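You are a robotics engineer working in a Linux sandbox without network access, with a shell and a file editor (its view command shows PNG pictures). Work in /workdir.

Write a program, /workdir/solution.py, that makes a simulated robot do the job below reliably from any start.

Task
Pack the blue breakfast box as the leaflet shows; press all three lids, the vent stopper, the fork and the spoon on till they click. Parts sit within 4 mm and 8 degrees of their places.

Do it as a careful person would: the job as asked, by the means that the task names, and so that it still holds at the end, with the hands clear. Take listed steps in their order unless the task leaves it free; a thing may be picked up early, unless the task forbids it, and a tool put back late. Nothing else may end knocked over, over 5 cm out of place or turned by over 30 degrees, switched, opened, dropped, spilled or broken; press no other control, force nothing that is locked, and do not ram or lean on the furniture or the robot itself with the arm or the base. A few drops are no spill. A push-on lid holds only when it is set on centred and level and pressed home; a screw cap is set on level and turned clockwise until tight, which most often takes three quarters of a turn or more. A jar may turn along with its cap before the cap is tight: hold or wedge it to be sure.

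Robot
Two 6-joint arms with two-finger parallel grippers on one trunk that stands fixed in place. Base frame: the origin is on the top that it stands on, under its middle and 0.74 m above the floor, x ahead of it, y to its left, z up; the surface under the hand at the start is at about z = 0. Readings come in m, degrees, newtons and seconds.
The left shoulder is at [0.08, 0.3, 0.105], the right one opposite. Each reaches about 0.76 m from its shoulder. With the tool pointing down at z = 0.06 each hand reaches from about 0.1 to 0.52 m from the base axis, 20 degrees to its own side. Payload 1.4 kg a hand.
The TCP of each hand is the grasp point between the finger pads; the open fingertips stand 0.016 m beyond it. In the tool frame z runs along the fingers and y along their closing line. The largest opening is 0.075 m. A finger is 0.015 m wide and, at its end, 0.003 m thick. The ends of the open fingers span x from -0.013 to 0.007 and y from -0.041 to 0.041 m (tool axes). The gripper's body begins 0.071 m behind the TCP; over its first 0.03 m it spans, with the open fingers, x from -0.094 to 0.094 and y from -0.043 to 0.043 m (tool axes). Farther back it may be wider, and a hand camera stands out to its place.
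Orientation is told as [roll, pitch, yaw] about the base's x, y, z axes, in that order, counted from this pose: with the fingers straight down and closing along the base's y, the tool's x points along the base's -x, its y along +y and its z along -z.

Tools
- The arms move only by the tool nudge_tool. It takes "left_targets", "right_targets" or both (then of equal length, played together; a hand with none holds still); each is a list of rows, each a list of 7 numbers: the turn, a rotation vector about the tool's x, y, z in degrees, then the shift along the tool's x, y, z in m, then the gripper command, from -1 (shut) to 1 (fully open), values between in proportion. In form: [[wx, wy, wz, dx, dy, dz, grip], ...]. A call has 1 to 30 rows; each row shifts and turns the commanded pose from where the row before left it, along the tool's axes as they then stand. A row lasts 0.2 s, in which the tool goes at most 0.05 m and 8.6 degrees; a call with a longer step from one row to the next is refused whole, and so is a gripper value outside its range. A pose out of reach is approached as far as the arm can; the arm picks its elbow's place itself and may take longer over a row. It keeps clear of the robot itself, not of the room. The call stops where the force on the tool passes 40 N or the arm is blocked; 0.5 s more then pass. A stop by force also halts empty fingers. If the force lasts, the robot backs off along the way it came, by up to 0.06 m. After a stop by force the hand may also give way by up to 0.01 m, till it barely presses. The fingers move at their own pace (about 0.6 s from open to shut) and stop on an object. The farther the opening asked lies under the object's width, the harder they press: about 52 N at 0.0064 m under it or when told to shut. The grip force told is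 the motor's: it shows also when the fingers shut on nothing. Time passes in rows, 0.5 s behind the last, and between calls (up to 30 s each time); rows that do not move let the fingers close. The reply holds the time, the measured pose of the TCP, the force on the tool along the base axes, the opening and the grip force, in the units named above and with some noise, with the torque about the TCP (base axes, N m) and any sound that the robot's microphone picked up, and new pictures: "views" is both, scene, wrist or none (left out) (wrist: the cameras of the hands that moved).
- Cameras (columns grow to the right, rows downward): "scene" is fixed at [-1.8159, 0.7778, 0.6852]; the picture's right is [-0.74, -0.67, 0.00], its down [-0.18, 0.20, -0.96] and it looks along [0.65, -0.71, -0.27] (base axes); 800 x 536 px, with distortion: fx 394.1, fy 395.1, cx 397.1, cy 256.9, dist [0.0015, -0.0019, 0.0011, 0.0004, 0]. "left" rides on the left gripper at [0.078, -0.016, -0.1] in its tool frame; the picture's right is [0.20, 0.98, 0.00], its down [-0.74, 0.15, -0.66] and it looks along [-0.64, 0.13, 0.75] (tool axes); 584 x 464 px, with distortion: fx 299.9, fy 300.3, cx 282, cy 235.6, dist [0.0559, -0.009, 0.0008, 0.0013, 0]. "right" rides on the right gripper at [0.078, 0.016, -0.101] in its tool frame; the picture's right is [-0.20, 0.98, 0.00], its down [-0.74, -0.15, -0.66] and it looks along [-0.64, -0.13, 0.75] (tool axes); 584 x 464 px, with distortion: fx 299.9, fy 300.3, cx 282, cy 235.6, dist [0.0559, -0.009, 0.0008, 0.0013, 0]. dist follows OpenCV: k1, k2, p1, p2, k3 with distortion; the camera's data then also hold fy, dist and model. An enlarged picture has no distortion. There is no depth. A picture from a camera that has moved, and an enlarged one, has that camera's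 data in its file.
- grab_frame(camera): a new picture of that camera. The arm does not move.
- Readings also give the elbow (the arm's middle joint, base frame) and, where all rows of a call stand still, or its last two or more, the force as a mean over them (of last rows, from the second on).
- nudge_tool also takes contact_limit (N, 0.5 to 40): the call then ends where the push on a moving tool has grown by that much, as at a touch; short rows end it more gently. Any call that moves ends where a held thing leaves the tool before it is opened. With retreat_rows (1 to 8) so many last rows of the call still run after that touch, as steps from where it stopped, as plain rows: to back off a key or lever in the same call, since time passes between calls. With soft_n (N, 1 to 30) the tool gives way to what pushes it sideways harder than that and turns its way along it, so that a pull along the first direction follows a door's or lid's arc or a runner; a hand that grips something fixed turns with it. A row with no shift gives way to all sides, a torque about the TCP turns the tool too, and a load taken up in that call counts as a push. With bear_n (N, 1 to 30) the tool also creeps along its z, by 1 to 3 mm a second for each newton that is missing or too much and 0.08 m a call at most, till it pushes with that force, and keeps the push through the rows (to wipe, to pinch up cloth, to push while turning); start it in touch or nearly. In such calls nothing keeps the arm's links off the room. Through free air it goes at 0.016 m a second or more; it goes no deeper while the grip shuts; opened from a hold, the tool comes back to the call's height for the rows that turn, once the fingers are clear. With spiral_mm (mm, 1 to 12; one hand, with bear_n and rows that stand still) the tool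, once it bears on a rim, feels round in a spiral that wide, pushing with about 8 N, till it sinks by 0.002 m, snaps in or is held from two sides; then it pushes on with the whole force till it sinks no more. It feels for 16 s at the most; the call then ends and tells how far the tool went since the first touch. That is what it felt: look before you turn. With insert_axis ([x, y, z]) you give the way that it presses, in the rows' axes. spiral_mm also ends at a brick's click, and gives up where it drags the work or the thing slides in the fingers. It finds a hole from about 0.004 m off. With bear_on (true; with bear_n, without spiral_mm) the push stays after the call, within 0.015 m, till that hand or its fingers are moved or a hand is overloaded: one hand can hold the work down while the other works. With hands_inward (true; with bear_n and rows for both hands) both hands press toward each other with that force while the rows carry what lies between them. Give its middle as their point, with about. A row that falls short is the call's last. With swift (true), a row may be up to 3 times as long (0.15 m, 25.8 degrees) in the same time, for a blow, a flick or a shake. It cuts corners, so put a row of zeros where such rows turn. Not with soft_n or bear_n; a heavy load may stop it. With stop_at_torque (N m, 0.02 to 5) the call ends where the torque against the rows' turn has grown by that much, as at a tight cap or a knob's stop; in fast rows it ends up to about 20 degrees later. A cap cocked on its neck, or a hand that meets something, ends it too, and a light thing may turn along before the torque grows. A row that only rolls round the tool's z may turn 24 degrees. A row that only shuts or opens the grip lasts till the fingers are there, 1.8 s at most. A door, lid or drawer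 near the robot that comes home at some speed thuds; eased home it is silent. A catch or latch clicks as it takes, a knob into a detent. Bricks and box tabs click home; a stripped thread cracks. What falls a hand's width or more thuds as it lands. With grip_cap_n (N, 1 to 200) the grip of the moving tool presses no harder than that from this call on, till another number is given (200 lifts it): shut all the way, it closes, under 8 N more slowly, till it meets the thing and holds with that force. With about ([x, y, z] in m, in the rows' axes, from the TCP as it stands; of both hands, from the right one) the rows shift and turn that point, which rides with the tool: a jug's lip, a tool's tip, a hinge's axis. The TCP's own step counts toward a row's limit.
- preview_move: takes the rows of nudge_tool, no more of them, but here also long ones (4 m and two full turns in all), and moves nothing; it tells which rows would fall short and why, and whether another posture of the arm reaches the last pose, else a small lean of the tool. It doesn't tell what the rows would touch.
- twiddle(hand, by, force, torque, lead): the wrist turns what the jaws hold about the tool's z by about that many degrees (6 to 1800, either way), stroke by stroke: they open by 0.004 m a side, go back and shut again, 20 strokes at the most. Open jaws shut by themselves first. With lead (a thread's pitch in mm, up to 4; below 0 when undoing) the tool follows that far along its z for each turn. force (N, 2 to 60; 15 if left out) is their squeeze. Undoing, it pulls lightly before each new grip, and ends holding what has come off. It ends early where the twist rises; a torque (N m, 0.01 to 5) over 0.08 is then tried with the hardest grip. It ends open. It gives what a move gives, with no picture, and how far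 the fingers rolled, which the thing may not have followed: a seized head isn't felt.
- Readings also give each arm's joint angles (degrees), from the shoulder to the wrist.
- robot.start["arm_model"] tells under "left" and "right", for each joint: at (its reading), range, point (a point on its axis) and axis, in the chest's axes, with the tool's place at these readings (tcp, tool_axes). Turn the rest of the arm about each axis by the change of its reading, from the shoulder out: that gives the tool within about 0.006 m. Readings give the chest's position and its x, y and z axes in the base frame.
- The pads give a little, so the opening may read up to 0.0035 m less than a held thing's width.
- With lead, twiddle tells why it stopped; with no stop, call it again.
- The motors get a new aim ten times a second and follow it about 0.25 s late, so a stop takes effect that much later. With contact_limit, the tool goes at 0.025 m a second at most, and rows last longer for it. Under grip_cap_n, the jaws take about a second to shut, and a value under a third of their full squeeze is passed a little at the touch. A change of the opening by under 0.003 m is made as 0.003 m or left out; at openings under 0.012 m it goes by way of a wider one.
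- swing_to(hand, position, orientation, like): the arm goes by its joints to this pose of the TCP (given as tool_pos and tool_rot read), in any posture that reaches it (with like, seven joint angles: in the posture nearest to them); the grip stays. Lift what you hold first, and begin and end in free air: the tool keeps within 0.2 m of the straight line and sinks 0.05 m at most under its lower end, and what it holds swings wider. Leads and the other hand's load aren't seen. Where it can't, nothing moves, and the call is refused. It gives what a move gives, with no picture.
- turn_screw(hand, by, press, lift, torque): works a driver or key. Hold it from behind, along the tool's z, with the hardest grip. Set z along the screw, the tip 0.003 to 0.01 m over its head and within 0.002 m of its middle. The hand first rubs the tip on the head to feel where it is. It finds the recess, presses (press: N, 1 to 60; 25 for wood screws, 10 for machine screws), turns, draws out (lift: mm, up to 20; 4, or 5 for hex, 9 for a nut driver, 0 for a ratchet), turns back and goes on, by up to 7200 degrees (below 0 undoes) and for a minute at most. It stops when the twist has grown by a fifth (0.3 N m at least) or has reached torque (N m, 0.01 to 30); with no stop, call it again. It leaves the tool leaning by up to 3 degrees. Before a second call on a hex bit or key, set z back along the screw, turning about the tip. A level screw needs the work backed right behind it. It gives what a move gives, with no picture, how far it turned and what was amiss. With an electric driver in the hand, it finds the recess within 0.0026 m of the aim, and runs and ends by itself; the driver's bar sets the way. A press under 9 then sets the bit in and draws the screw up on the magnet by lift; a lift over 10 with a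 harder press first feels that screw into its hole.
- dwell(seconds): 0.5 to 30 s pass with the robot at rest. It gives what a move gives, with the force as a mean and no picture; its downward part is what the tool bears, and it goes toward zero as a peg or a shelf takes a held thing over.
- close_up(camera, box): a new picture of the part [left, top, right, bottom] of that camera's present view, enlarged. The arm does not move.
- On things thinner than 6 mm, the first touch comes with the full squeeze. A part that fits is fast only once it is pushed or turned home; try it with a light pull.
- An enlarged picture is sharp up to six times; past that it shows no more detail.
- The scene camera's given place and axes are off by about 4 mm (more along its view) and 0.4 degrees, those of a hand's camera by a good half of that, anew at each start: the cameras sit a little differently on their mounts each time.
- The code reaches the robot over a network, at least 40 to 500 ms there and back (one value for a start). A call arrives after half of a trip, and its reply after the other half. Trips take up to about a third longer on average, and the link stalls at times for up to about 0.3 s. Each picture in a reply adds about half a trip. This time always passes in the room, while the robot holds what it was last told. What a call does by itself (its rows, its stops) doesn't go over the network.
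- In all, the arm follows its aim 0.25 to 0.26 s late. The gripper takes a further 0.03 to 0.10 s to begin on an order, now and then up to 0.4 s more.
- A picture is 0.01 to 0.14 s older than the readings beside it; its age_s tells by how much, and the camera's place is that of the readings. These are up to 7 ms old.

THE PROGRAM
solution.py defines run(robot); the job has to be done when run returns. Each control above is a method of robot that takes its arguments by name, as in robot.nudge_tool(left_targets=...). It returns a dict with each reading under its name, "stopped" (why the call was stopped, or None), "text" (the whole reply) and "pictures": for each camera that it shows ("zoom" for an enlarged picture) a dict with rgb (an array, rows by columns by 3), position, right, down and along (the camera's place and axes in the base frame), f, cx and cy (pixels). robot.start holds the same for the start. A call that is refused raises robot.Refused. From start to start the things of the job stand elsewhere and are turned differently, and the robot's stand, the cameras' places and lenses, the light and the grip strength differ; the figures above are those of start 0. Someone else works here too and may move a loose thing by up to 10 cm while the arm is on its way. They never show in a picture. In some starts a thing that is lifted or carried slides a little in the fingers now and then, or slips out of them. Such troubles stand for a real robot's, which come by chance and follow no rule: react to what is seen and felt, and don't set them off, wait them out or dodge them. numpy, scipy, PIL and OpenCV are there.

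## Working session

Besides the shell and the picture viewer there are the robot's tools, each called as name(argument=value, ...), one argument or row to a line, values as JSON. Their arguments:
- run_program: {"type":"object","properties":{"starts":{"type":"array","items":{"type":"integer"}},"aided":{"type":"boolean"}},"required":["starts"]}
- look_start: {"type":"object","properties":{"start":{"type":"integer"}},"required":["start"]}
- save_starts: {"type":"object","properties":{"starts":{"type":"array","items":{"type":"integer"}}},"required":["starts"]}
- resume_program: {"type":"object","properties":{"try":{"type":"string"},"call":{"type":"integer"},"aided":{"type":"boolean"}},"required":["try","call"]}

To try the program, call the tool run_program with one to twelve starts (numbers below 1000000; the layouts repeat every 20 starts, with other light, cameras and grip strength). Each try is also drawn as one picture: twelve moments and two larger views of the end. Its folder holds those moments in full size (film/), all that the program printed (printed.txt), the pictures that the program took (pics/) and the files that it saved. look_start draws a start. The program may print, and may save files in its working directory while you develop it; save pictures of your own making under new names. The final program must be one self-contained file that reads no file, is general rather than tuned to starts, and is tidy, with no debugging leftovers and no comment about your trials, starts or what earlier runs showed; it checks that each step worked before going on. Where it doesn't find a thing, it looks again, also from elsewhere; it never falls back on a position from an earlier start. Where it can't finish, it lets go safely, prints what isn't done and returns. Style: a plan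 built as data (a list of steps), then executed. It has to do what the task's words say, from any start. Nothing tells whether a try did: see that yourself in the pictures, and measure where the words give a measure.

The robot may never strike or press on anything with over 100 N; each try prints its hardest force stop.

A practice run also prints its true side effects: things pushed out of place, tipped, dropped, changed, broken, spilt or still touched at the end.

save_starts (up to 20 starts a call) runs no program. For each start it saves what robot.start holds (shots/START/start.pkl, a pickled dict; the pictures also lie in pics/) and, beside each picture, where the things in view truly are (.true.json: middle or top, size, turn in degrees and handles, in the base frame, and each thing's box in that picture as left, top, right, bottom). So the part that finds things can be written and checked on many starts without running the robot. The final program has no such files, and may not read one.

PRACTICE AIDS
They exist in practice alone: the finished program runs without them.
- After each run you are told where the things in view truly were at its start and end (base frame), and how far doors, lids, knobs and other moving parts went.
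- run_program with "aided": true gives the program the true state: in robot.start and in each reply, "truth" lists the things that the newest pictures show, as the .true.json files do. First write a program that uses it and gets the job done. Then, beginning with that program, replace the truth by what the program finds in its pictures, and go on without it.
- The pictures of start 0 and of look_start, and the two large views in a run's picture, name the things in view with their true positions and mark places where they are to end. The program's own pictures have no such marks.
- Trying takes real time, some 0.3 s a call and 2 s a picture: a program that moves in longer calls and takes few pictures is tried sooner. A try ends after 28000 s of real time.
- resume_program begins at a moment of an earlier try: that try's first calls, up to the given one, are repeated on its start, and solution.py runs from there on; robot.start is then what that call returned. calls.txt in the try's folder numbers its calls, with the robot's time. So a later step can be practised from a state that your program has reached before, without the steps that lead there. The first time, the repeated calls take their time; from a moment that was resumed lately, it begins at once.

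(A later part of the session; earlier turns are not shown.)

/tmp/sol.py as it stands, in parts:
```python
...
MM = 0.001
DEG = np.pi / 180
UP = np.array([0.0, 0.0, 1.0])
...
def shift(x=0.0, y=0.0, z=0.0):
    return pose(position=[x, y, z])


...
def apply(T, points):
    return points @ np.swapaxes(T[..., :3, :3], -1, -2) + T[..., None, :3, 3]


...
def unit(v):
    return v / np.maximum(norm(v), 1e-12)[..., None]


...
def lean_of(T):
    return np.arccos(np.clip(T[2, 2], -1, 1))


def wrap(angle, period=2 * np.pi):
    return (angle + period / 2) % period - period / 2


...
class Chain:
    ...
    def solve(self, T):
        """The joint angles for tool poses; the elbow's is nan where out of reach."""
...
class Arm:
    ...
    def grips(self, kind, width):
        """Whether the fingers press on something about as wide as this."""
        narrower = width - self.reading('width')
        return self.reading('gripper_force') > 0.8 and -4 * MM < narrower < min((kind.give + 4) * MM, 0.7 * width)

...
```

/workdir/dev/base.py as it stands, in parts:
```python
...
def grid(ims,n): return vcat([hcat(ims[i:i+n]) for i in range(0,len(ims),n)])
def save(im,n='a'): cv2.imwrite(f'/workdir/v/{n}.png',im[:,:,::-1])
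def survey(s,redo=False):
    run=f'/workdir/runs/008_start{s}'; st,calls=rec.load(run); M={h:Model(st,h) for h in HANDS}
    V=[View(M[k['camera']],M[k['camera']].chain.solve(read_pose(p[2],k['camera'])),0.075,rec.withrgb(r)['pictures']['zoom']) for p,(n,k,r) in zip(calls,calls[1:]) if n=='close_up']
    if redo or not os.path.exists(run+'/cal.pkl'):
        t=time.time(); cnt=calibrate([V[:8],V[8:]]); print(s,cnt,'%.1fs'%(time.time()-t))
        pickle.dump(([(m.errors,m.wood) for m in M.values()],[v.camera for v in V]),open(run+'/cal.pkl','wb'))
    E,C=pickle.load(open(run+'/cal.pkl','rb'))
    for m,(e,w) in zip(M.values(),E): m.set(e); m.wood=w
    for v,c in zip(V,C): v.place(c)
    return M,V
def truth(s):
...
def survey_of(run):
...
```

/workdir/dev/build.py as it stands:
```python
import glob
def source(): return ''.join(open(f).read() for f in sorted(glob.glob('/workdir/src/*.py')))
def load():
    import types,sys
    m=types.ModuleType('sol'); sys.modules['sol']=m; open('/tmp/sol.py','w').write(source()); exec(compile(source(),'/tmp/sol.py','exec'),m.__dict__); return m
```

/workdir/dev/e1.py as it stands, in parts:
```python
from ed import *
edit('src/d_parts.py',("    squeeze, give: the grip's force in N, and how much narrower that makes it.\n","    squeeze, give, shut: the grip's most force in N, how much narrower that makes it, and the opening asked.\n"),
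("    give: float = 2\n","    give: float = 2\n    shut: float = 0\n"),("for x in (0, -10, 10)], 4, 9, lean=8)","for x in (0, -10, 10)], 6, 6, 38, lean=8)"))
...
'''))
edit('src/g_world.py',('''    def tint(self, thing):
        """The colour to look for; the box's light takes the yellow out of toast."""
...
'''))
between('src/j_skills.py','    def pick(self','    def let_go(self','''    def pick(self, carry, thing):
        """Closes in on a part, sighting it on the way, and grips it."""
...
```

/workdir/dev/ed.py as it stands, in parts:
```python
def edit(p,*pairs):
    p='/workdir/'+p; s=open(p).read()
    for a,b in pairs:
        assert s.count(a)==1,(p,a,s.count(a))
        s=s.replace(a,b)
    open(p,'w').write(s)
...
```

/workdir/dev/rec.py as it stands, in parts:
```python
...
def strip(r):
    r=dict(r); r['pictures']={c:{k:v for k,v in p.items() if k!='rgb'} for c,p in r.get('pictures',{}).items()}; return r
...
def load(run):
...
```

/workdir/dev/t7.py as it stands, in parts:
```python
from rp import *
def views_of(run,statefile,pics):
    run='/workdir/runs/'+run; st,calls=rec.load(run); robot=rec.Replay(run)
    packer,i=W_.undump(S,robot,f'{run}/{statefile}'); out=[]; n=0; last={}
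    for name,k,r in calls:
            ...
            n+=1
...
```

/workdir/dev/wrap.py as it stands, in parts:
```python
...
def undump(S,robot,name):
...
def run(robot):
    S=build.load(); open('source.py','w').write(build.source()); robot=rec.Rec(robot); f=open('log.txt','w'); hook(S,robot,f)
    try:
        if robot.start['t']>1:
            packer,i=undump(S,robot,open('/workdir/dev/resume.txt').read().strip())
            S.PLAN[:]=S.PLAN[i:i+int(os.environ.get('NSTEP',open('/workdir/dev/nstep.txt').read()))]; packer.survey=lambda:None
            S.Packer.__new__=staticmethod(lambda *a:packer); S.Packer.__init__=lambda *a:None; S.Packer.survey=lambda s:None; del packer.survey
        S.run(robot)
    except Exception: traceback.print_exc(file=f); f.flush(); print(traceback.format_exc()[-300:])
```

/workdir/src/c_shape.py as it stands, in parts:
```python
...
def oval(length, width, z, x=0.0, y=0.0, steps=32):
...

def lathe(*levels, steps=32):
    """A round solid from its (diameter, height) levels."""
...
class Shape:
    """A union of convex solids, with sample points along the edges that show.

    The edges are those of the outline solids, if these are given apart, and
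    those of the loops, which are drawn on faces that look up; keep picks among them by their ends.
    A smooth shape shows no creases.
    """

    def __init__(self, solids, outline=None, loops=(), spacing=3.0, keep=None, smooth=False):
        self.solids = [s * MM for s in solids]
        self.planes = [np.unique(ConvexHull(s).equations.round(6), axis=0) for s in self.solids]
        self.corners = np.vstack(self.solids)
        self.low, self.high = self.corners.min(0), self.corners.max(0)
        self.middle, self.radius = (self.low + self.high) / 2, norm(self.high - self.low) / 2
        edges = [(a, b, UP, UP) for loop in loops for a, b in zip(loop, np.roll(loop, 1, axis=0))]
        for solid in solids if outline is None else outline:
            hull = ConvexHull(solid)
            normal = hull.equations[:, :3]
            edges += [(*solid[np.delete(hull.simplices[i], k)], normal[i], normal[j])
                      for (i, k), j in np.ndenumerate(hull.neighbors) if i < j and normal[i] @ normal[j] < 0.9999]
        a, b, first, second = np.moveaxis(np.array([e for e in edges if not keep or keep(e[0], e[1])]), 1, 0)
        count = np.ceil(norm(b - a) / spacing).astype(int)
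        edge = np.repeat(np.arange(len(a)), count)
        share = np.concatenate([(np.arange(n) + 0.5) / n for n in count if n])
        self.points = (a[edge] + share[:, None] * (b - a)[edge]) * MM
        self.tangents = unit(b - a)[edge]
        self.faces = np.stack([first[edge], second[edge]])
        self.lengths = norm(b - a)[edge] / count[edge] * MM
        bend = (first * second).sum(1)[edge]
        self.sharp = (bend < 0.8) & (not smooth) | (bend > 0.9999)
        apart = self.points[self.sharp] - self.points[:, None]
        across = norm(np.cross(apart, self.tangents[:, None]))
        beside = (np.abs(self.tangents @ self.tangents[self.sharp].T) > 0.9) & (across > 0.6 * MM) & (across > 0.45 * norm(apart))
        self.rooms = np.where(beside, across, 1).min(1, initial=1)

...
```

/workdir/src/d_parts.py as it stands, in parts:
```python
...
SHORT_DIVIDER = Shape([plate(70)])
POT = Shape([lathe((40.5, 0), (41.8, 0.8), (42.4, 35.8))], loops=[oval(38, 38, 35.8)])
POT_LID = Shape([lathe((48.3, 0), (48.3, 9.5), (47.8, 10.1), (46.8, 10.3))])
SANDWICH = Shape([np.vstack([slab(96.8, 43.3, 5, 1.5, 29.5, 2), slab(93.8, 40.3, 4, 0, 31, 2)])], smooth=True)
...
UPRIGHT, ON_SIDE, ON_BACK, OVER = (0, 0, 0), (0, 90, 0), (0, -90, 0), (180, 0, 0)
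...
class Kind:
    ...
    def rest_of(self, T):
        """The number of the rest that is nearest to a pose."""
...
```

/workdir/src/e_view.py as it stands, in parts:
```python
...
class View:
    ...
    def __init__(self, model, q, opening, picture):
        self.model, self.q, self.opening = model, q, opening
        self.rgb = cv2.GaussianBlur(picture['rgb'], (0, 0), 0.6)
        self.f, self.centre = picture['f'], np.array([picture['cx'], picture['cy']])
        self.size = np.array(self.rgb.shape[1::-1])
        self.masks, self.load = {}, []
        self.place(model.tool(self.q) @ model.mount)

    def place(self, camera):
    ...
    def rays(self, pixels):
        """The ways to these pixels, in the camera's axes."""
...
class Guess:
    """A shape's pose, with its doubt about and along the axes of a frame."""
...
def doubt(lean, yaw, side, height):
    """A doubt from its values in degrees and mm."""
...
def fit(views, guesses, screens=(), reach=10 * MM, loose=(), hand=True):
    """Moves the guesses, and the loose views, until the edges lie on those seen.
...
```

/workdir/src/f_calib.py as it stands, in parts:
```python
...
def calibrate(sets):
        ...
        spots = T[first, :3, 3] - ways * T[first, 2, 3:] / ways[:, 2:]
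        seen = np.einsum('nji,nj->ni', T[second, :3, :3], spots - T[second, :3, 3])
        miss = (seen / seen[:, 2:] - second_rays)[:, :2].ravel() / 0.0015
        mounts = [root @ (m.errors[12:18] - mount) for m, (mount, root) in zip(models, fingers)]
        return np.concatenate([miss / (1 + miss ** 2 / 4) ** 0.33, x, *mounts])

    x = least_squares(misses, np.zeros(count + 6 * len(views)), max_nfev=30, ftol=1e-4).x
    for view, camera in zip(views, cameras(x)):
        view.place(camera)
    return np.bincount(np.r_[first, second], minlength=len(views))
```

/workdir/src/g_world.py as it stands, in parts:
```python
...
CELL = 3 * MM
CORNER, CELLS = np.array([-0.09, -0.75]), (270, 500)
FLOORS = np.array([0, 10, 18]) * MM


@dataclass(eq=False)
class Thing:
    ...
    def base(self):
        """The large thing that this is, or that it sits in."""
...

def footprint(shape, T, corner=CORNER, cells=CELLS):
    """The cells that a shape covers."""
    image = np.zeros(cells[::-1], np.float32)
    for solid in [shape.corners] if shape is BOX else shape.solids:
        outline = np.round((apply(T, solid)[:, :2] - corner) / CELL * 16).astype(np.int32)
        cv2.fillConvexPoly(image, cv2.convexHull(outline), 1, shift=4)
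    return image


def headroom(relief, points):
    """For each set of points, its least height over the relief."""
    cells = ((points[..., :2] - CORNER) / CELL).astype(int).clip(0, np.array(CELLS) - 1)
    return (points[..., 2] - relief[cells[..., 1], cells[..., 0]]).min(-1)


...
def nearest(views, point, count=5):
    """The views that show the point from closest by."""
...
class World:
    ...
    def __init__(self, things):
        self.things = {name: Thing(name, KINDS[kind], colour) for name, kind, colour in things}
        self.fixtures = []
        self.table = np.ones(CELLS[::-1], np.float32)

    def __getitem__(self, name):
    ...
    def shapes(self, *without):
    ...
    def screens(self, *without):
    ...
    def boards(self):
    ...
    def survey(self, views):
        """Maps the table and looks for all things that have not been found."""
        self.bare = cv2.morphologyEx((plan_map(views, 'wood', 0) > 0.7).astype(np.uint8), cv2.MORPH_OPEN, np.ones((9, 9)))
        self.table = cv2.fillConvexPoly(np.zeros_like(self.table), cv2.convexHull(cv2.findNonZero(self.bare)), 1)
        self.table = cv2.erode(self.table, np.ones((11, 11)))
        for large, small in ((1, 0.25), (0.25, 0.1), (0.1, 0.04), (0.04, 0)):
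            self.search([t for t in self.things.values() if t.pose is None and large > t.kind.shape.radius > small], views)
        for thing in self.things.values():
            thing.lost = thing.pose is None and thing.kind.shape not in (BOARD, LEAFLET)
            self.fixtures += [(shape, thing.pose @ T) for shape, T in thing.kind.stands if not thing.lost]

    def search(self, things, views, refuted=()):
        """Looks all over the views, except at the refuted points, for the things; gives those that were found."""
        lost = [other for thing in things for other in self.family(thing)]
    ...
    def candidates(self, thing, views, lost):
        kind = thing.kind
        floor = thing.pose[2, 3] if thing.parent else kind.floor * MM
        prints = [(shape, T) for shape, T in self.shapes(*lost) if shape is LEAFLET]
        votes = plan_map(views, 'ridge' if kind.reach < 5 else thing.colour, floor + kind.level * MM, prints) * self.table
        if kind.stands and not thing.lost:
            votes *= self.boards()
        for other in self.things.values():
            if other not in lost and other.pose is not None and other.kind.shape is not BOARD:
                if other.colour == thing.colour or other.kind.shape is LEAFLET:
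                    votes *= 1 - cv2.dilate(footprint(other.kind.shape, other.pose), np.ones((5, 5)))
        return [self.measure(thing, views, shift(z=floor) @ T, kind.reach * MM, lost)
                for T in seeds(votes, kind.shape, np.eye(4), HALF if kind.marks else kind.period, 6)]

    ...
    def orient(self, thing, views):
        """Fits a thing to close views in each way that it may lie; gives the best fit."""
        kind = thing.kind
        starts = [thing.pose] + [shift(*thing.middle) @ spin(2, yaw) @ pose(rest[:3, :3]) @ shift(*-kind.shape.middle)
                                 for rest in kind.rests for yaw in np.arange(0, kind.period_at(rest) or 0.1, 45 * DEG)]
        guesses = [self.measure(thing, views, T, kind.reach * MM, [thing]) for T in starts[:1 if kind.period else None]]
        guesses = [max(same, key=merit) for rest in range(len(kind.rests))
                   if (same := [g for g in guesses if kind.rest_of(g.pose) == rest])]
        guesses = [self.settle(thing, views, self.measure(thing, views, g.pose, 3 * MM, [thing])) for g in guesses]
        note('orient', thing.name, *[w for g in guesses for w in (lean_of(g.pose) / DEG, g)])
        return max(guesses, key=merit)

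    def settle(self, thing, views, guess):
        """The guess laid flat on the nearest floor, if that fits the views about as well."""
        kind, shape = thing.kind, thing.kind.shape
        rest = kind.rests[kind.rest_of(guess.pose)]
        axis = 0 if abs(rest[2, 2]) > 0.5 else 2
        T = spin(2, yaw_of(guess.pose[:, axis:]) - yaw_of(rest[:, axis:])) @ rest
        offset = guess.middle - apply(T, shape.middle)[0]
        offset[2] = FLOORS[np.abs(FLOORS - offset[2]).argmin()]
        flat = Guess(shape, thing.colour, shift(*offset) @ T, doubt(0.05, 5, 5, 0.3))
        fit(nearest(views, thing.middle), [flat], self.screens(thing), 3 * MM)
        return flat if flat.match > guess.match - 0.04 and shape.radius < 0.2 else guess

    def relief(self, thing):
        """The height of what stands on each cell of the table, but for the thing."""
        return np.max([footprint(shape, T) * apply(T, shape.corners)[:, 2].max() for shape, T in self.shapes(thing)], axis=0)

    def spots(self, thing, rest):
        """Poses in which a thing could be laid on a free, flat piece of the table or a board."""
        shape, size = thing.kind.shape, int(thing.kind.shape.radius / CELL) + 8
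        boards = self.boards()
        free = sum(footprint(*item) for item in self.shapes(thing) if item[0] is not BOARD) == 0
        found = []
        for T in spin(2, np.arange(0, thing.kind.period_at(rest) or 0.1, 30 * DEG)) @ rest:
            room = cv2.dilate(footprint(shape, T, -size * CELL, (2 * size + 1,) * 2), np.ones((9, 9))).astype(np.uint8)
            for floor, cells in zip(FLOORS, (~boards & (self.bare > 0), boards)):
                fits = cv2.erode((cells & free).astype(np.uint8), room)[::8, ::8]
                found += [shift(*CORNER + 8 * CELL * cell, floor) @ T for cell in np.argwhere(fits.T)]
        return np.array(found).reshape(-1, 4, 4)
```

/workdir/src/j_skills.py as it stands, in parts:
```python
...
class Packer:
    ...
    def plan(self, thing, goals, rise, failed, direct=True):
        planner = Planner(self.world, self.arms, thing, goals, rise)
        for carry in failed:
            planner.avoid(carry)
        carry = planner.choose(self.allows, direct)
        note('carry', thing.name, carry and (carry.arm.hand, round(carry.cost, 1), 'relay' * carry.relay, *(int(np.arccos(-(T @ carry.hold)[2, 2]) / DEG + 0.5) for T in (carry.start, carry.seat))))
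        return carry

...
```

View /workdir/v/a.png

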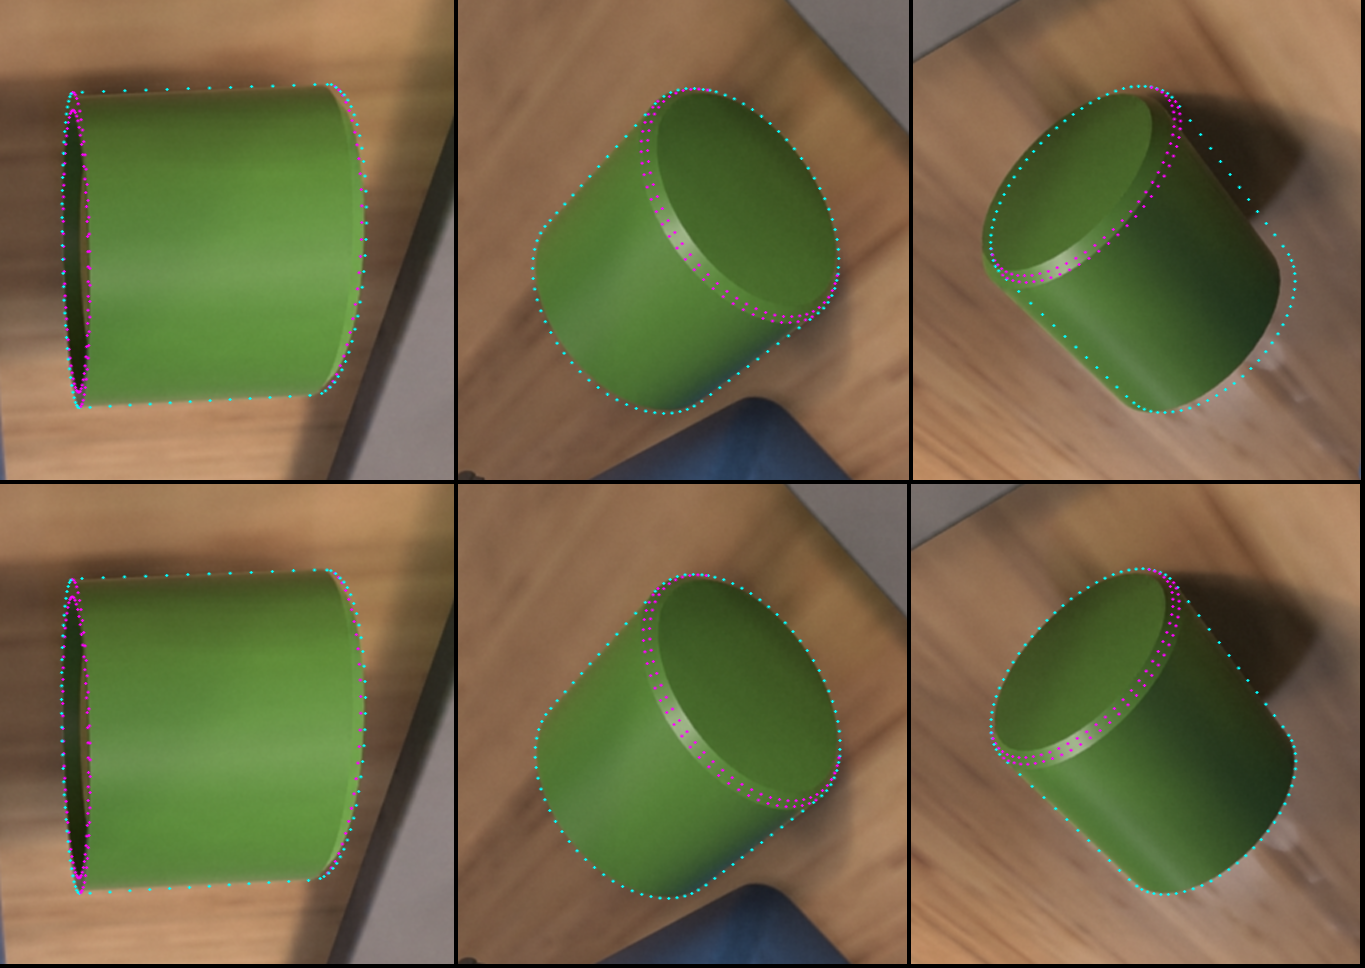

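```bash
cd /workdir; ./lg 020_start17 | grep -E 'STEP|sight (red pot|stopper|green pot lid)' | cut -c1-100 | head -60
```

```text
#34/16 STEP long divider
#64/25 STEP short divider
#93/34 STEP red pot
#97/35 sight red pot [0 0 0 -1.2 0.2 -0.1] m1.00 s149
#99/36 sight red pot [0 0 0.1 0.1 0.3 -0.3] m1.00 s151
#105/37 sight red pot [0 0 0.1 1.9 -2 0] m1.00 s158
#107/38 sight red pot [0 0 0 0.4 0.3 -0.2] m1.00 s161
#131/45 sight red pot [0 0 0 -2.1 -0.4 0.1] m1.00 s107
#131/45 STEP green pot
#177/56 STEP red pot lid
#180/57 sight red pot lid [5.4 1 0 -0.6 -1 -0.4] m0.92 s255
#182/58 sight red pot lid [0 0 0 0.8 0.1 -0.7] m0.94 s243
#187/59 sight red pot lid [0.1 0 0.1 -0.6 1.4 0.4] m0.95 s236
#189/60 sight red pot lid [0.1 0.1 0.2 0.3 -0.2 0.5] m0.91 s220
#199/62 sight red pot [0 0 0 0 0.4 0.2] m0.94 s86
#203/64 sight red pot [0 0 0 0 0 0] m0.00 s0
#219/67 sight red pot lid [-0.1 0 0 2 -0.1 0.8] m0.95 s302
#219/67 STEP green pot lid
#221/68 sight green pot lid [0 -0.1 -0.2 1.6 0.3 0.2] m0.98 s225
#223/69 sight green pot lid [0.1 -0.1 -0.1 -0.5 -1.1 -0.1] m0.99 s206
#256/76 sight green pot lid [-0.1 0 0 2.4 0.3 1] m0.92 s301
#271/79 sight green pot lid [0 -0.1 0.1 -1.4 1 1.1] m0.97 s302
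#271/79 STEP first sandwich
#316/91 STEP second sandwich
#346/100 STEP box lid
#383/110 STEP stopper
#385/111 sight stopper [0 0 0 0.1 0.8 0] m0.89 s103
#387/112 sight stopper [0 0 0 -0.2 -0.2 -0.2] m0.94 s98
#414/119 sight stopper [0 0 0 0.5 -1 -0.1] m0.83 s89
#414/119 STEP fork
#465/130 STEP spoon
```

```bash
cd /workdir; cat > dev/t8.py <<'EOF'
from base import *
def pic(run,n):
    fs=sorted(glob.glob(f'/workdir/runs/{run}/pics/*zoom.png'),key=lambda f:int(f.split('/')[-1].split('_')[0])); return cv2.imread(fs[n-1])[:,:,::-1]
ims=[]
for r,n in [('020_start17',36),('020_start17',58),('020_start17',69),('020_start17',112),('020_start19',36),('020_start9',36)]:
    im=pic(r,n); h,w=im.shape[:2]; ims.append(cv2.resize(im[int(.15*h):int(.65*h),int(.25*w):int(.75*w)],(400,318)))
save(grid(ims,3))
EOF
./py t8.py
```

```text
(no output)
```

View /workdir/v/a.png

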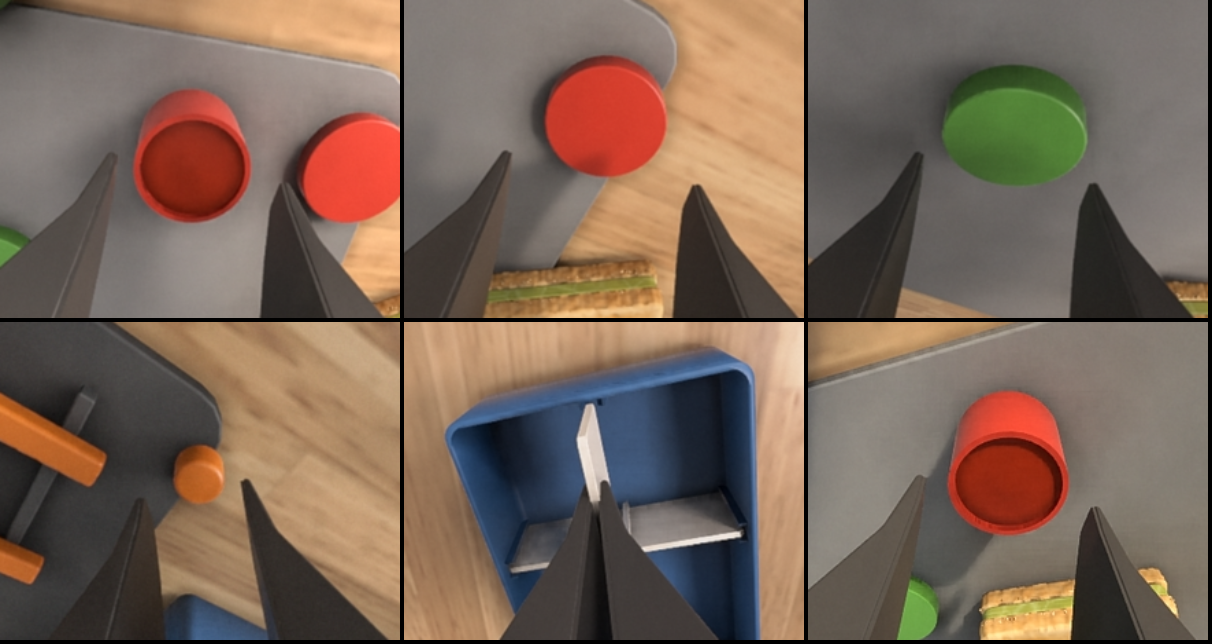

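```bash
cd /workdir; cat dev/ed.py; ./py - <<'EOF'
from ed import *
edit('src/d_parts.py',
("POT = Shape([lathe((40.5, 0), (41.8, 0.8), (42.4, 35.8))], loops=[oval(38, 38, 35.8)])","POT = Shape([lathe((38.2, 0), (42.1, 2), (42.3, 35.8))], loops=[oval(38, 38, 35.8)])"),
("(46.8, 10.3))])","(46.8, 10.3))], loops=[oval(43.5, 43.5, 0)])"))
edit('src/c_shape.py',
("those of the loops, which are drawn on faces that look up; keep picks among them by their ends.\n    A smooth shape shows no creases.",
 "those of the loops, which are drawn on the underside or on faces that look up.\n    keep picks among the edges by their ends. A smooth shape shows no creases."),
("edges = [(a, b, UP, UP) for loop in loops","edges = [(a, b, *[UP if a[2] else -UP] * 2) for loop in loops"))
edit('src/e_view.py',
("        self.masks, self.load = {}, []\n","        self.masks, self.load, self.calibrated = {}, [], False\n"))
edit('src/f_calib.py',
("        view.place(camera)\n    return np.bincount(np.r_[first, second], minlength=len(views))","        view.place(camera)\n        view.calibrated = True"))
edit('src/g_world.py',
("""        kind = thing.kind
        guess = Guess(kind.shape, thing.colour, T, doubt(kind.lean, 10, 20, 1 + min(kind.lean * 2, 5)))
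        near = views if kind.shape.radius > 0.2 else nearest(views, apply(T, kind.shape.middle)[0])
        fit(near, [guess], self.screens(*without), reach)
        return guess
""","""        kind = thing.kind
        guess = Guess(kind.shape, thing.colour, T, doubt(kind.lean, 10, 20, 1 + min(kind.lean * 2, 5)))
        return self.fitted(guess, views, reach, without)

    def fitted(self, guess, views, reach, without):
        \"\"\"Fits a guess to the nearest views, of which those that were not calibrated may give a little.\"\"\"
        near = [copy(view) for view in (views if guess.shape.radius > 0.2 else nearest(views, guess.middle))]
        fit(near, [guess], self.screens(*without), reach, [view for view in near if not view.calibrated])
        return guess
"""),
("""        return max(guesses, key=merit)

    def settle""","""        return max(guesses, key=lambda g: g.seen * (g.match - 0.4) * (1.1 if kind.rest_of(g.pose) == 0 else 1))

    def settle"""),
("""        offset[2] = FLOORS[np.abs(FLOORS - offset[2]).argmin()]
        flat = Guess(shape, thing.colour, shift(*offset) @ T, doubt(0.05, 5, 5, 0.3))
        fit(nearest(views, thing.middle), [flat], self.screens(thing), 3 * MM)
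""","""        likely = FLOORS[int(self.boards()[cells(guess.middle)])]
        offset[2] = FLOORS[np.argmin(np.abs(FLOORS - offset[2]) - 5 * MM * (FLOORS == likely))]
        flat = self.fitted(Guess(shape, thing.colour, shift(*offset) @ T, doubt(0.05, 5, 5, 0.3)), views, 5 * MM, [thing])
"""),
("""def headroom(relief, points):
    \"\"\"For each set of points, its least height over the relief.\"\"\"
    cells = ((points[..., :2] - CORNER) / CELL).astype(int).clip(0, np.array(CELLS) - 1)
    return (points[..., 2] - relief[cells[..., 1], cells[..., 0]]).min(-1)
""","""def cells(points):
    \"\"\"The rows and columns of the cells under the points.\"\"\"
    index = ((points[..., :2] - CORNER) / CELL).astype(int).clip(0, np.array(CELLS) - 1)
    return index[..., 1], index[..., 0]


def headroom(relief, points):
    \"\"\"For each set of points, its least height over the relief.\"\"\"
    return (points[..., 2] - relief[cells(points)]).min(-1)
"""),
("def footprint(shape, T, corner=CORNER, cells=CELLS):","def footprint(shape, T, corner=CORNER, size=CELLS):"),
("    image = np.zeros(cells[::-1], np.float32)\n","    image = np.zeros(size[::-1], np.float32)\n"),
("for floor, cells in zip(FLOORS, (~boards & (self.bare > 0), boards)):","for floor, flat in zip(FLOORS, (~boards & (self.bare > 0), boards)):"),
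("fits = cv2.erode((cells & free)","fits = cv2.erode((flat & free)"),
("""            self.fixtures += [(shape, thing.pose @ T) for shape, T in thing.kind.stands if not thing.lost]
""","""            self.fixtures += [(shape, thing.pose @ T) for shape, T in thing.kind.stands if not thing.lost]
        unknown = self.table * (1 - self.bare) * (sum(footprint(*item) for item in self.shapes()) == 0)
        self.clutter = cv2.dilate(cv2.morphologyEx(unknown, cv2.MORPH_OPEN, np.ones((15, 15))), np.ones((9, 9)))
"""),
("""        return np.max([footprint(shape, T) * apply(T, shape.corners)[:, 2].max() for shape, T in self.shapes(thing)], axis=0)
""","""        known = [footprint(shape, T) * apply(T, shape.corners)[:, 2].max() for shape, T in self.shapes(thing)]
        return np.max(known + [self.clutter * CLUTTER], axis=0)
"""),
("FLOORS = np.array([0, 10, 18]) * MM\n","FLOORS = np.array([0, 10, 18]) * MM\nCLUTTER = 50 * MM\n"),
("        self.table = np.ones(CELLS[::-1], np.float32)\n","        self.table, self.bare, self.clutter = np.zeros((3, *CELLS[::-1]), np.float32)\n"),
)
edit('src/j_skills.py',("round(carry.cost, 1)","round(float(carry.cost), 1)"))
edit('dev/base.py',("    for v,c in zip(V,C): v.place(c)\n    W=World","    for v,c in zip(V,C): v.place(c); v.calibrated=True\n    W=World"))
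EOF
cat > dev/t9.py <<'EOF'
from t7 import *
S.note=lambda *w:print(*[('m%.2f s%.0f'%(x.match,x.seen*1000) if isinstance(x,Guess) else '%.0f'%x if isinstance(x,float) else x) for x in w])
for pics,p in (((1,2,3),None),((6,7,8),(0.174,0.026)),((11,12,13),(0.172,0.036)),((16,17,18),(0.308,-0.383))):
    packer,V=views_of('021_start1','state_0.pkl',pics); W=packer.world; t=W['green pot']
    if p:
        A=sum(np.eye(3)-np.outer(d,d) for d in [unit(v.camera[:3,:3]@v.rays(v.size[None]/2)[0]) for v in V]); b=sum((np.eye(3)-np.outer(d,d))@v.eye for v in V for d in [unit(v.camera[:3,:3]@v.rays(v.size[None]/2)[0])])
        c=np.linalg.solve(A,b); t.pose=shift(c[0],c[1],0.01)
    t0=time.time(); g=W.orient(t,V); print(g.middle*1000,lean_of(g.pose)/DEG,time.time()-t0)
ims=[]
for r in ['020_start17','020_start19','020_start9','020_start14','020_start16','020_start18']:
    W,V=survey_of(r); S.note=lambda *w:0; W.survey(V); im=np.dstack([W.bare*80+W.clutter*170,W.boards()*120+W.bare*80,W.table*60+0*W.bare]).astype(np.uint8); ims.append(im[::-1,::-1].transpose(1,0,2))
    print(r,[t.name for t in W.things.values() if t.lost or (t.doubtful and t.kind.grips[UPRIGHT])])
save(grid(ims,3))
EOF
./py t9.py
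```

```text
def edit(p,*pairs):
    p='/workdir/'+p; s=open(p).read()
    for a,b in pairs:
        assert s.count(a)==1,(p,a,s.count(a))
        s=s.replace(a,b)
    open(p,'w').write(s)
def between(p,start,end,new):
    p='/workdir/'+p; s=open(p).read(); assert s.count(start)==1,(start,s.count(start)); a=s.index(start); b=s.index(end,a+1) if end else len(s)
    open(p,'w').write(s[:a]+new+s[b:])
orient green pot 0 m0.15 s941 90 m0.79 s838 172 m0.23 s848
[231.2 146.3  21.2] 89.99659428812193 1.1786823272705078
orient green pot 0 m0.95 s932 90 m0.31 s801 180 m0.83 s860
[ 318.5 -362.9   27.9] 0.0022283593574405555 1.1357133388519287
orient green pot 0 m0.14 s955 90 m0.79 s783 180 m0.14 s894
[172.3  44.3  21.1] 90.00086953437237 1.2002754211425781
orient green pot 0 m0.95 s931 90 m0.31 s801 180 m0.83 s856
[ 321.2 -361.3   27.9] 0.0026925024039177914 1.1101503372192383
020_start17 ['stopper']
020_start19 ['stopper']
020_start9 ['stopper']
020_start14 ['stopper']
020_start16 ['stopper']
020_start18 ['stopper']
```

View /workdir/v/a.png

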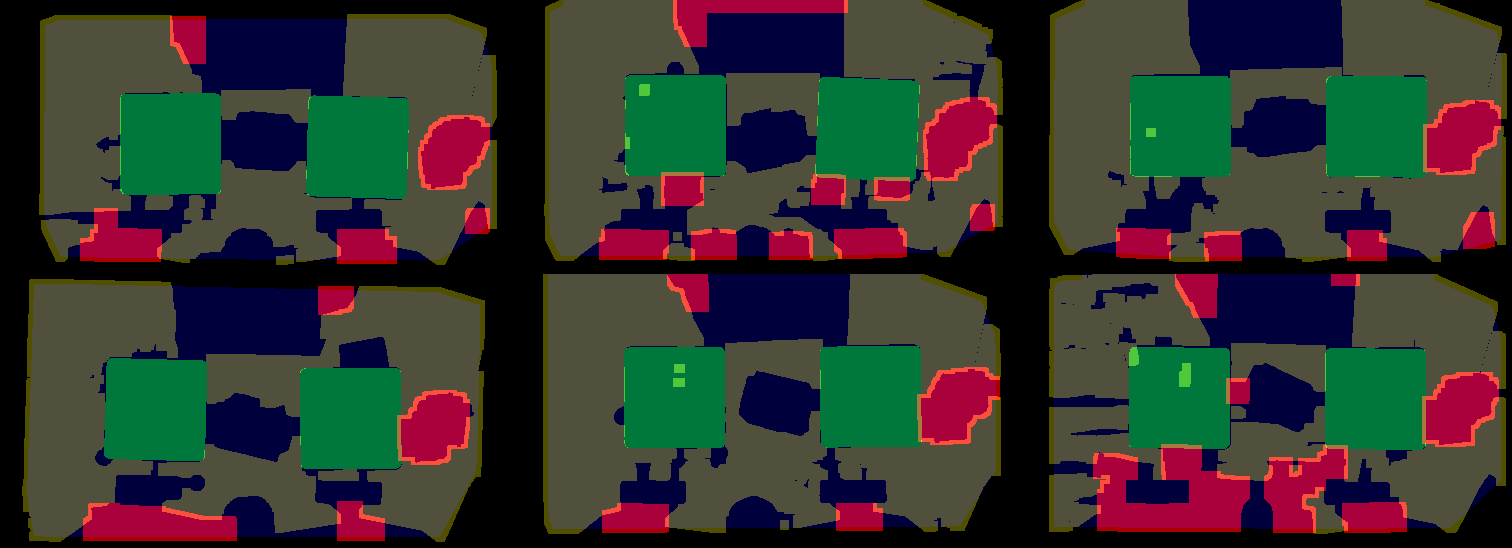

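```bash
cd /workdir; ./py - <<'EOF'
from ed import *
edit('dev/wrap.py',
("""            packer,i=undump(S,robot,open('/workdir/dev/resume.txt').read().strip())
            S.PLAN[:]=S.PLAN[i:i+int(os.environ.get('NSTEP',open('/workdir/dev/nstep.txt').read()))]; packer.survey=lambda:None
""","""            def off(l):
                r=rec.load('/workdir/runs/'+l[0])[1][int(l[1])-1][2]; return sum(np.abs(np.subtract(r[k],robot.start[k])).sum() for k in ('left_tool_pos','right_tool_pos'))+abs(r['t']-robot.start['t'])*1e-3
            l=min((l.split() for l in open('/workdir/dev/resume.txt') if l.strip()),key=off); print(l,file=f)
            packer,i=undump(S,robot,'/workdir/runs/%s/state_%s.pkl'%(l[0],l[1]))
            if not hasattr(packer.world,'clutter'):
                W=packer.world; unknown=W.table*(1-W.bare)*(sum(S.footprint(*item) for item in W.shapes())==0); W.clutter=cv2.dilate(cv2.morphologyEx(unknown.astype(np.float32),cv2.MORPH_OPEN,np.ones((15,15))),np.ones((9,9)))
            S.PLAN[:]=S.PLAN[i:i+int(l[2])]; packer.survey=lambda:None
"""))
EOF
cat dev/resume.txt; ls runs/016_start3/state* runs/020_start18/state* runs/020_start14/state* runs/018_start6/state* | tr '\n' ' '
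cat > dev/resume.txt <<'EOF'
016_start3 117 1
020_start18 340 1
020_start14 410 1
018_start6 216 2
EOF
cat > nl <<'EOF'
#!/bin/bash
# nl run... : the main notes of runs
for r in "$@"; do echo "== $r"; /workdir/lg $r 0 99999 ${W:-150} | grep -E "${P:-STEP|carry|setback|orient|slid|found|find|pressed|seated|Error|allows}" ; done
EOF
chmod +x nl
```

```text
/workdir/runs/016_start1/state_121.pkl
runs/016_start3/state_117.pkl runs/016_start3/state_34.pkl runs/016_start3/state_64.pkl runs/016_start3/state_90.pkl runs/018_start6/state_120.pkl runs/018_start6/state_150.pkl runs/018_start6/state_181.pkl runs/018_start6/state_216.pkl runs/018_start6/state_34.pkl runs/018_start6/state_63.pkl runs/018_start6/state_90.pkl runs/020_start14/state_119.pkl runs/020_start14/state_148.pkl runs/020_start14/state_205.pkl runs/020_start14/state_262.pkl runs/020_start14/state_310.pkl runs/020_start14/state_34.pkl runs/020_start14/state_353.pkl runs/020_start14/state_410.pkl runs/020_start14/state_63.pkl runs/020_start14/state_92.pkl runs/020_start18/state_121.pkl runs/020_start18/state_151.pkl runs/020_start18/state_184.pkl runs/020_start18/state_230.pkl runs/020_start18/state_260.pkl runs/020_start18/state_304.pkl runs/020_start18/state_34.pkl runs/020_start18/state_340.pkl runs/020_start18/state_62.pkl runs/020_start18/state_92.pkl 
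```

resume_program(
  try="020_start18",
  call=340,
  aided=true,
)

```text
start 18: the program ran to its end; ended at 619 s after 0 calls; force stops 0; side effects: none; picture: runs/022_start18/film.png
truly, at the start (base frame, m): blue breakfast box middle [0.337, -0.066, 0.028], turned -114.0 degrees; long divider middle [0.404, 0.128, 0.033], turned -90.0 degrees; short divider middle [0.259, 0.13, 0.033], turned 0.0 degrees; green dip pot middle [0.136, 0.159, 0.018], turned 177.0 degrees; toasted sandwich middle [0.468, 0.38, 0.026], turned 16.0 degrees; toasted sandwich middle [0.419, 0.218, 0.026], turned 0.0 degrees; green pot lid middle [0.314, 0.21, 0.015], turned -90.0 degrees; red pot lid middle [0.255, 0.363, 0.015], turned -40.0 degrees; box lid middle [0.404, -0.325, 0.026], turned -90.0 degrees; orange fork middle [0.234, -0.309, 0.023], turned -90.0 degrees; orange spoon middle [0.294, -0.308, 0.023], turned -90.0 degrees; black packing board middle [0.344, -0.355, 0.009], turned -90.0 degrees; grey packing board middle [0.344, 0.235, 0.013], turned -90.0 degrees; leaflet middle [0.603, -0.075, 0.133], turned -92.0 degrees; napkin middle [0.326, -0.62, 0.024], its own corners [[0.333, -0.635, 0.001], [0.389, -0.701, 0.005], [0.402, -0.629, 0.031], [0.207, -0.533, 0.003]], 23% lying open
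truly, at the end (base frame, m): blue breakfast box middle [0.335, -0.064, 0.028], turned -114.0 degrees; long divider middle [0.327, -0.085, 0.027], turned -114.0 degrees; short divider middle [0.313, -0.117, 0.027], turned -114.0 degrees; toasted sandwich middle [0.325, -0.019, 0.02], turned -114.0 degrees; toasted sandwich middle [0.375, -0.04, 0.02], turned -113.0 degrees; box lid middle [0.335, -0.064, 0.064], turned -114.0 degrees; orange fork middle [0.234, -0.308, 0.023], turned -90.0 degrees; orange spoon middle [0.294, -0.308, 0.023], turned -90.0 degrees; leaflet middle [0.603, -0.075, 0.133], turned -92.0 degrees; grey packing board middle [0.344, 0.235, 0.013], turned -90.0 degrees; black packing board middle [0.344, -0.355, 0.009], turned -90.0 degrees
('/workdir/runs/'+l[0])[1][int(l[1])-1][2]; return sum(np.abs(np.subtract(r[k],robot.start[k])).sum() for k in ('left_tool_pos','right_tool_pos'))+abs(r['t']-robot.start['t'])*1e-3
                                                                                        ~^^^
KeyError: 'left_tool_pos'
```

resume_program(
  try="020_start14",
  call=410,
  aided=true,
)

```text
start 14: the program ran to its end; ended at 828 s after 0 calls; force stops 0; side effects: none; picture: runs/023_start14/film.png
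truly, at the start (base frame, m): blue breakfast box middle [0.245, -0.002, 0.028], turned -102.0 degrees; long divider middle [0.354, 0.178, 0.033], turned -90.0 degrees; short divider middle [0.209, 0.18, 0.033], turned 0.0 degrees; green dip pot middle [0.16, 0.422, 0.028], turned 93.0 degrees; red dip pot middle [0.184, 0.345, 0.028], turned -90.0 degrees; toasted sandwich middle [0.45, 0.311, 0.024], turned 117.0 degrees; toasted sandwich middle [0.376, 0.444, 0.024], turned -37.0 degrees; green pot lid middle [0.264, 0.26, 0.015], turned -90.0 degrees; red pot lid middle [0.078, 0.155, 0.005], turned 89.0 degrees; box lid middle [0.403, -0.346, 0.026], turned 12.0 degrees; orange fork middle [0.171, -0.258, 0.023], turned -88.0 degrees; orange spoon middle [0.231, -0.256, 0.023], turned -88.0 degrees; grey packing board middle [0.294, 0.285, 0.013], turned -90.0 degrees; black packing board middle [0.282, -0.301, 0.009], turned -88.0 degrees; napkin middle [0.276, -0.57, 0.024], its own corners [[0.283, -0.585, 0.001], [0.339, -0.651, 0.005], [0.352, -0.579, 0.031], [0.157, -0.483, 0.003]], 23% lying open; leaflet middle [0.562, 0.008, 0.133], turned -90.0 degrees
truly, at the end (base frame, m): blue breakfast box middle [0.242, -0.001, 0.028], turned -102.0 degrees; long divider middle [0.238, -0.022, 0.027], turned -102.0 degrees; short divider middle [0.231, -0.056, 0.027], turned -102.0 degrees; toasted sandwich middle [0.224, 0.042, 0.02], turned 78.0 degrees; toasted sandwich middle [0.276, 0.032, 0.02], turned -102.0 degrees; box lid middle [0.242, -0.001, 0.064], turned -102.0 degrees; orange vent stopper middle [0.131, -0.173, 0.019], turned 64.0 degrees; orange fork middle [0.171, -0.258, 0.023], turned -88.0 degrees; orange spoon middle [0.231, -0.256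, 0.023], turned -88.0 degrees; leaflet middle [0.562, 0.008, 0.133], turned -90.0 degrees; black packing board middle [0.282, -0.301, 0.009], turned -88.0 degrees; grey packing board middle [0.294, 0.285, 0.013], turned -90.0 degrees
('/workdir/runs/'+l[0])[1][int(l[1])-1][2]; return sum(np.abs(np.subtract(r[k],robot.start[k])).sum() for k in ('left_tool_pos','right_tool_pos'))+abs(r['t']-robot.start['t'])*1e-3
                                                                                        ~^^^
KeyError: 'left_tool_pos'
```

resume_program(
  try="016_start3",
  call=117,
  aided=true,
)

```text
start 3: the program ran to its end; ended at 225 s after 0 calls; force stops 0; side effects: none; picture: runs/024_start3/film.png
truly, at the start (base frame, m): blue breakfast box middle [0.281, -0.025, 0.028], turned -107.0 degrees; long divider middle [0.354, 0.178, 0.033], turned -90.0 degrees; short divider middle [0.209, 0.18, 0.033], turned 0.0 degrees; green dip pot middle [0.382, 0.473, 0.021], turned 175.0 degrees; red dip pot middle [0.184, 0.345, 0.028], turned -90.0 degrees; toasted sandwich middle [0.405, 0.367, 0.026], turned -7.0 degrees; toasted sandwich middle [0.373, 0.291, 0.026], turned -170.0 degrees; green pot lid middle [0.264, 0.26, 0.015], turned -90.0 degrees; red pot lid middle [0.131, 0.182, 0.012], turned 78.0 degrees; box lid middle [0.342, -0.275, 0.026], turned -88.0 degrees; orange fork middle [0.172, -0.264, 0.023], turned -88.0 degrees; orange spoon middle [0.232, -0.262, 0.023], turned -88.0 degrees; grey packing board middle [0.294, 0.285, 0.013], turned -90.0 degrees; black packing board middle [0.283, -0.307, 0.009], turned -88.0 degrees; leaflet middle [0.566, -0.034, 0.133], turned -91.0 degrees; napkin middle [0.276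, -0.57, 0.024], its own corners [[0.283, -0.585, 0.001], [0.339, -0.651, 0.005], [0.352, -0.579, 0.031], [0.157, -0.483, 0.003]], 23% lying open
truly, at the end (base frame, m): blue breakfast box middle [0.281, -0.024, 0.028], turned -107.0 degrees; long divider middle [0.274, -0.045, 0.027], turned -107.0 degrees; short divider middle [0.264, -0.08, 0.027], turned -106.0 degrees; green dip pot middle [0.382, 0.473, 0.021], turned 175.0 degrees; red dip pot middle [0.235, -0.071, 0.022], turned -77.0 degrees; toasted sandwich middle [0.405, 0.367, 0.026], turned -7.0 degrees; toasted sandwich middle [0.373, 0.291, 0.026], turned -170.0 degrees; green pot lid middle [0.264, 0.26, 0.015], turned -90.0 degrees; red pot lid middle [0.131, 0.182, 0.012], turned 78.0 degrees; box lid middle [0.342, -0.275, 0.026], turned -88.0 degrees; orange fork middle [0.172, -0.264, 0.023], turned -88.0 degrees; orange spoon middle [0.232, -0.262, 0.023], turned -88.0 degrees; napkin middle [0.276, -0.57, 0.024], its own corners [[0.283, -0.585, 0.001], [0.339, -0.651, 0.005], [0.352, -0.579, 0.031], [0.157, -0.483, 0.003]], 23% lying open; leaflet middle [0.566, -0.034, 0.133], turned -91.0 degrees; black packing board middle [0.283, -0.307, 0.009], turned -88.0 degrees; grey packing board middle [0.294, 0.285, 0.013], turned -90.0 degrees
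('/workdir/runs/'+l[0])[1][int(l[1])-1][2]; return sum(np.abs(np.subtract(r[k],robot.start[k])).sum() for k in ('left_tool_pos','right_tool_pos'))+abs(r['t']-robot.start['t'])*1e-3
                                                                                        ~^^^
KeyError: 'left_tool_pos'
```

```bash
cd /workdir; ./py - <<'EOF'
from ed import *
edit('dev/wrap.py',("r=rec.load('/workdir/runs/'+l[0])[1][int(l[1])-1][2]; return","r=next(c[2] for c in rec.load('/workdir/runs/'+l[0])[1][:int(l[1])][::-1] if c[0]=='nudge_tool'); return"))
import rec
st,c=rec.load('/workdir/runs/022_start18'); print(st.keys(), st['t'])
EOF
```

```text
dict_keys(['stopped', 'text', 't', 'left_tool_pos', 'left_tool_rot', 'left_ft_force', 'left_torque', 'left_width', 'left_gripper_force', 'left_joint angles', 'left_elbow', 'right_tool_pos', 'right_tool_rot', 'right_ft_force', 'right_torque', 'right_width', 'right_gripper_force', 'right_joint angles', 'right_elbow', 'chest position', 'chest axes', '1.03 times; it has an f, cx and cy of its own', 'truth', 'pictures', 'arm_model']) 619.0
```

resume_program(
  try="020_start18",
  call=340,
)

```text
start 18: the program ran to its end; ended at 765 s after 88 calls; force stops 0; side effects: none; picture: runs/025_start18/film.png
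truly, at the start (base frame, m): blue breakfast box middle [0.337, -0.066, 0.028], turned -114.0 degrees; long divider middle [0.404, 0.128, 0.033], turned -90.0 degrees; short divider middle [0.259, 0.13, 0.033], turned 0.0 degrees; green dip pot middle [0.136, 0.159, 0.018], turned 177.0 degrees; toasted sandwich middle [0.468, 0.38, 0.026], turned 16.0 degrees; toasted sandwich middle [0.419, 0.218, 0.026], turned 0.0 degrees; green pot lid middle [0.314, 0.21, 0.015], turned -90.0 degrees; red pot lid middle [0.255, 0.363, 0.015], turned -40.0 degrees; box lid middle [0.404, -0.325, 0.026], turned -90.0 degrees; orange fork middle [0.234, -0.309, 0.023], turned -90.0 degrees; orange spoon middle [0.294, -0.308, 0.023], turned -90.0 degrees; black packing board middle [0.344, -0.355, 0.009], turned -90.0 degrees; grey packing board middle [0.344, 0.235, 0.013], turned -90.0 degrees; leaflet middle [0.603, -0.075, 0.133], turned -92.0 degrees; napkin middle [0.326, -0.62, 0.024], its own corners [[0.333, -0.635, 0.001], [0.389, -0.701, 0.005], [0.402, -0.629, 0.031], [0.207, -0.533, 0.003]], 23% lying open
truly, at the end (base frame, m): blue breakfast box middle [0.334, -0.062, 0.028], turned -114.0 degrees; box lid middle [0.334, -0.062, 0.064], turned -114.0 degrees; orange vent stopper middle [0.303, -0.13, 0.063], turned 36.0 degrees; orange fork middle [0.234, -0.308, 0.023], turned -90.0 degrees; orange spoon middle [0.294, -0.308, 0.023], turned -90.0 degrees; napkin middle [0.326, -0.62, 0.024], its own corners [[0.333, -0.635, 0.001], [0.389, -0.701, 0.005], [0.402, -0.629, 0.031], [0.207, -0.533, 0.003]], 23% lying open; black packing board middle [0.344, -0.355, 0.009], turned -90.0 degrees; grey packing board middle [0.344, 0.235, 0.013], turned -90.0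 degrees
```

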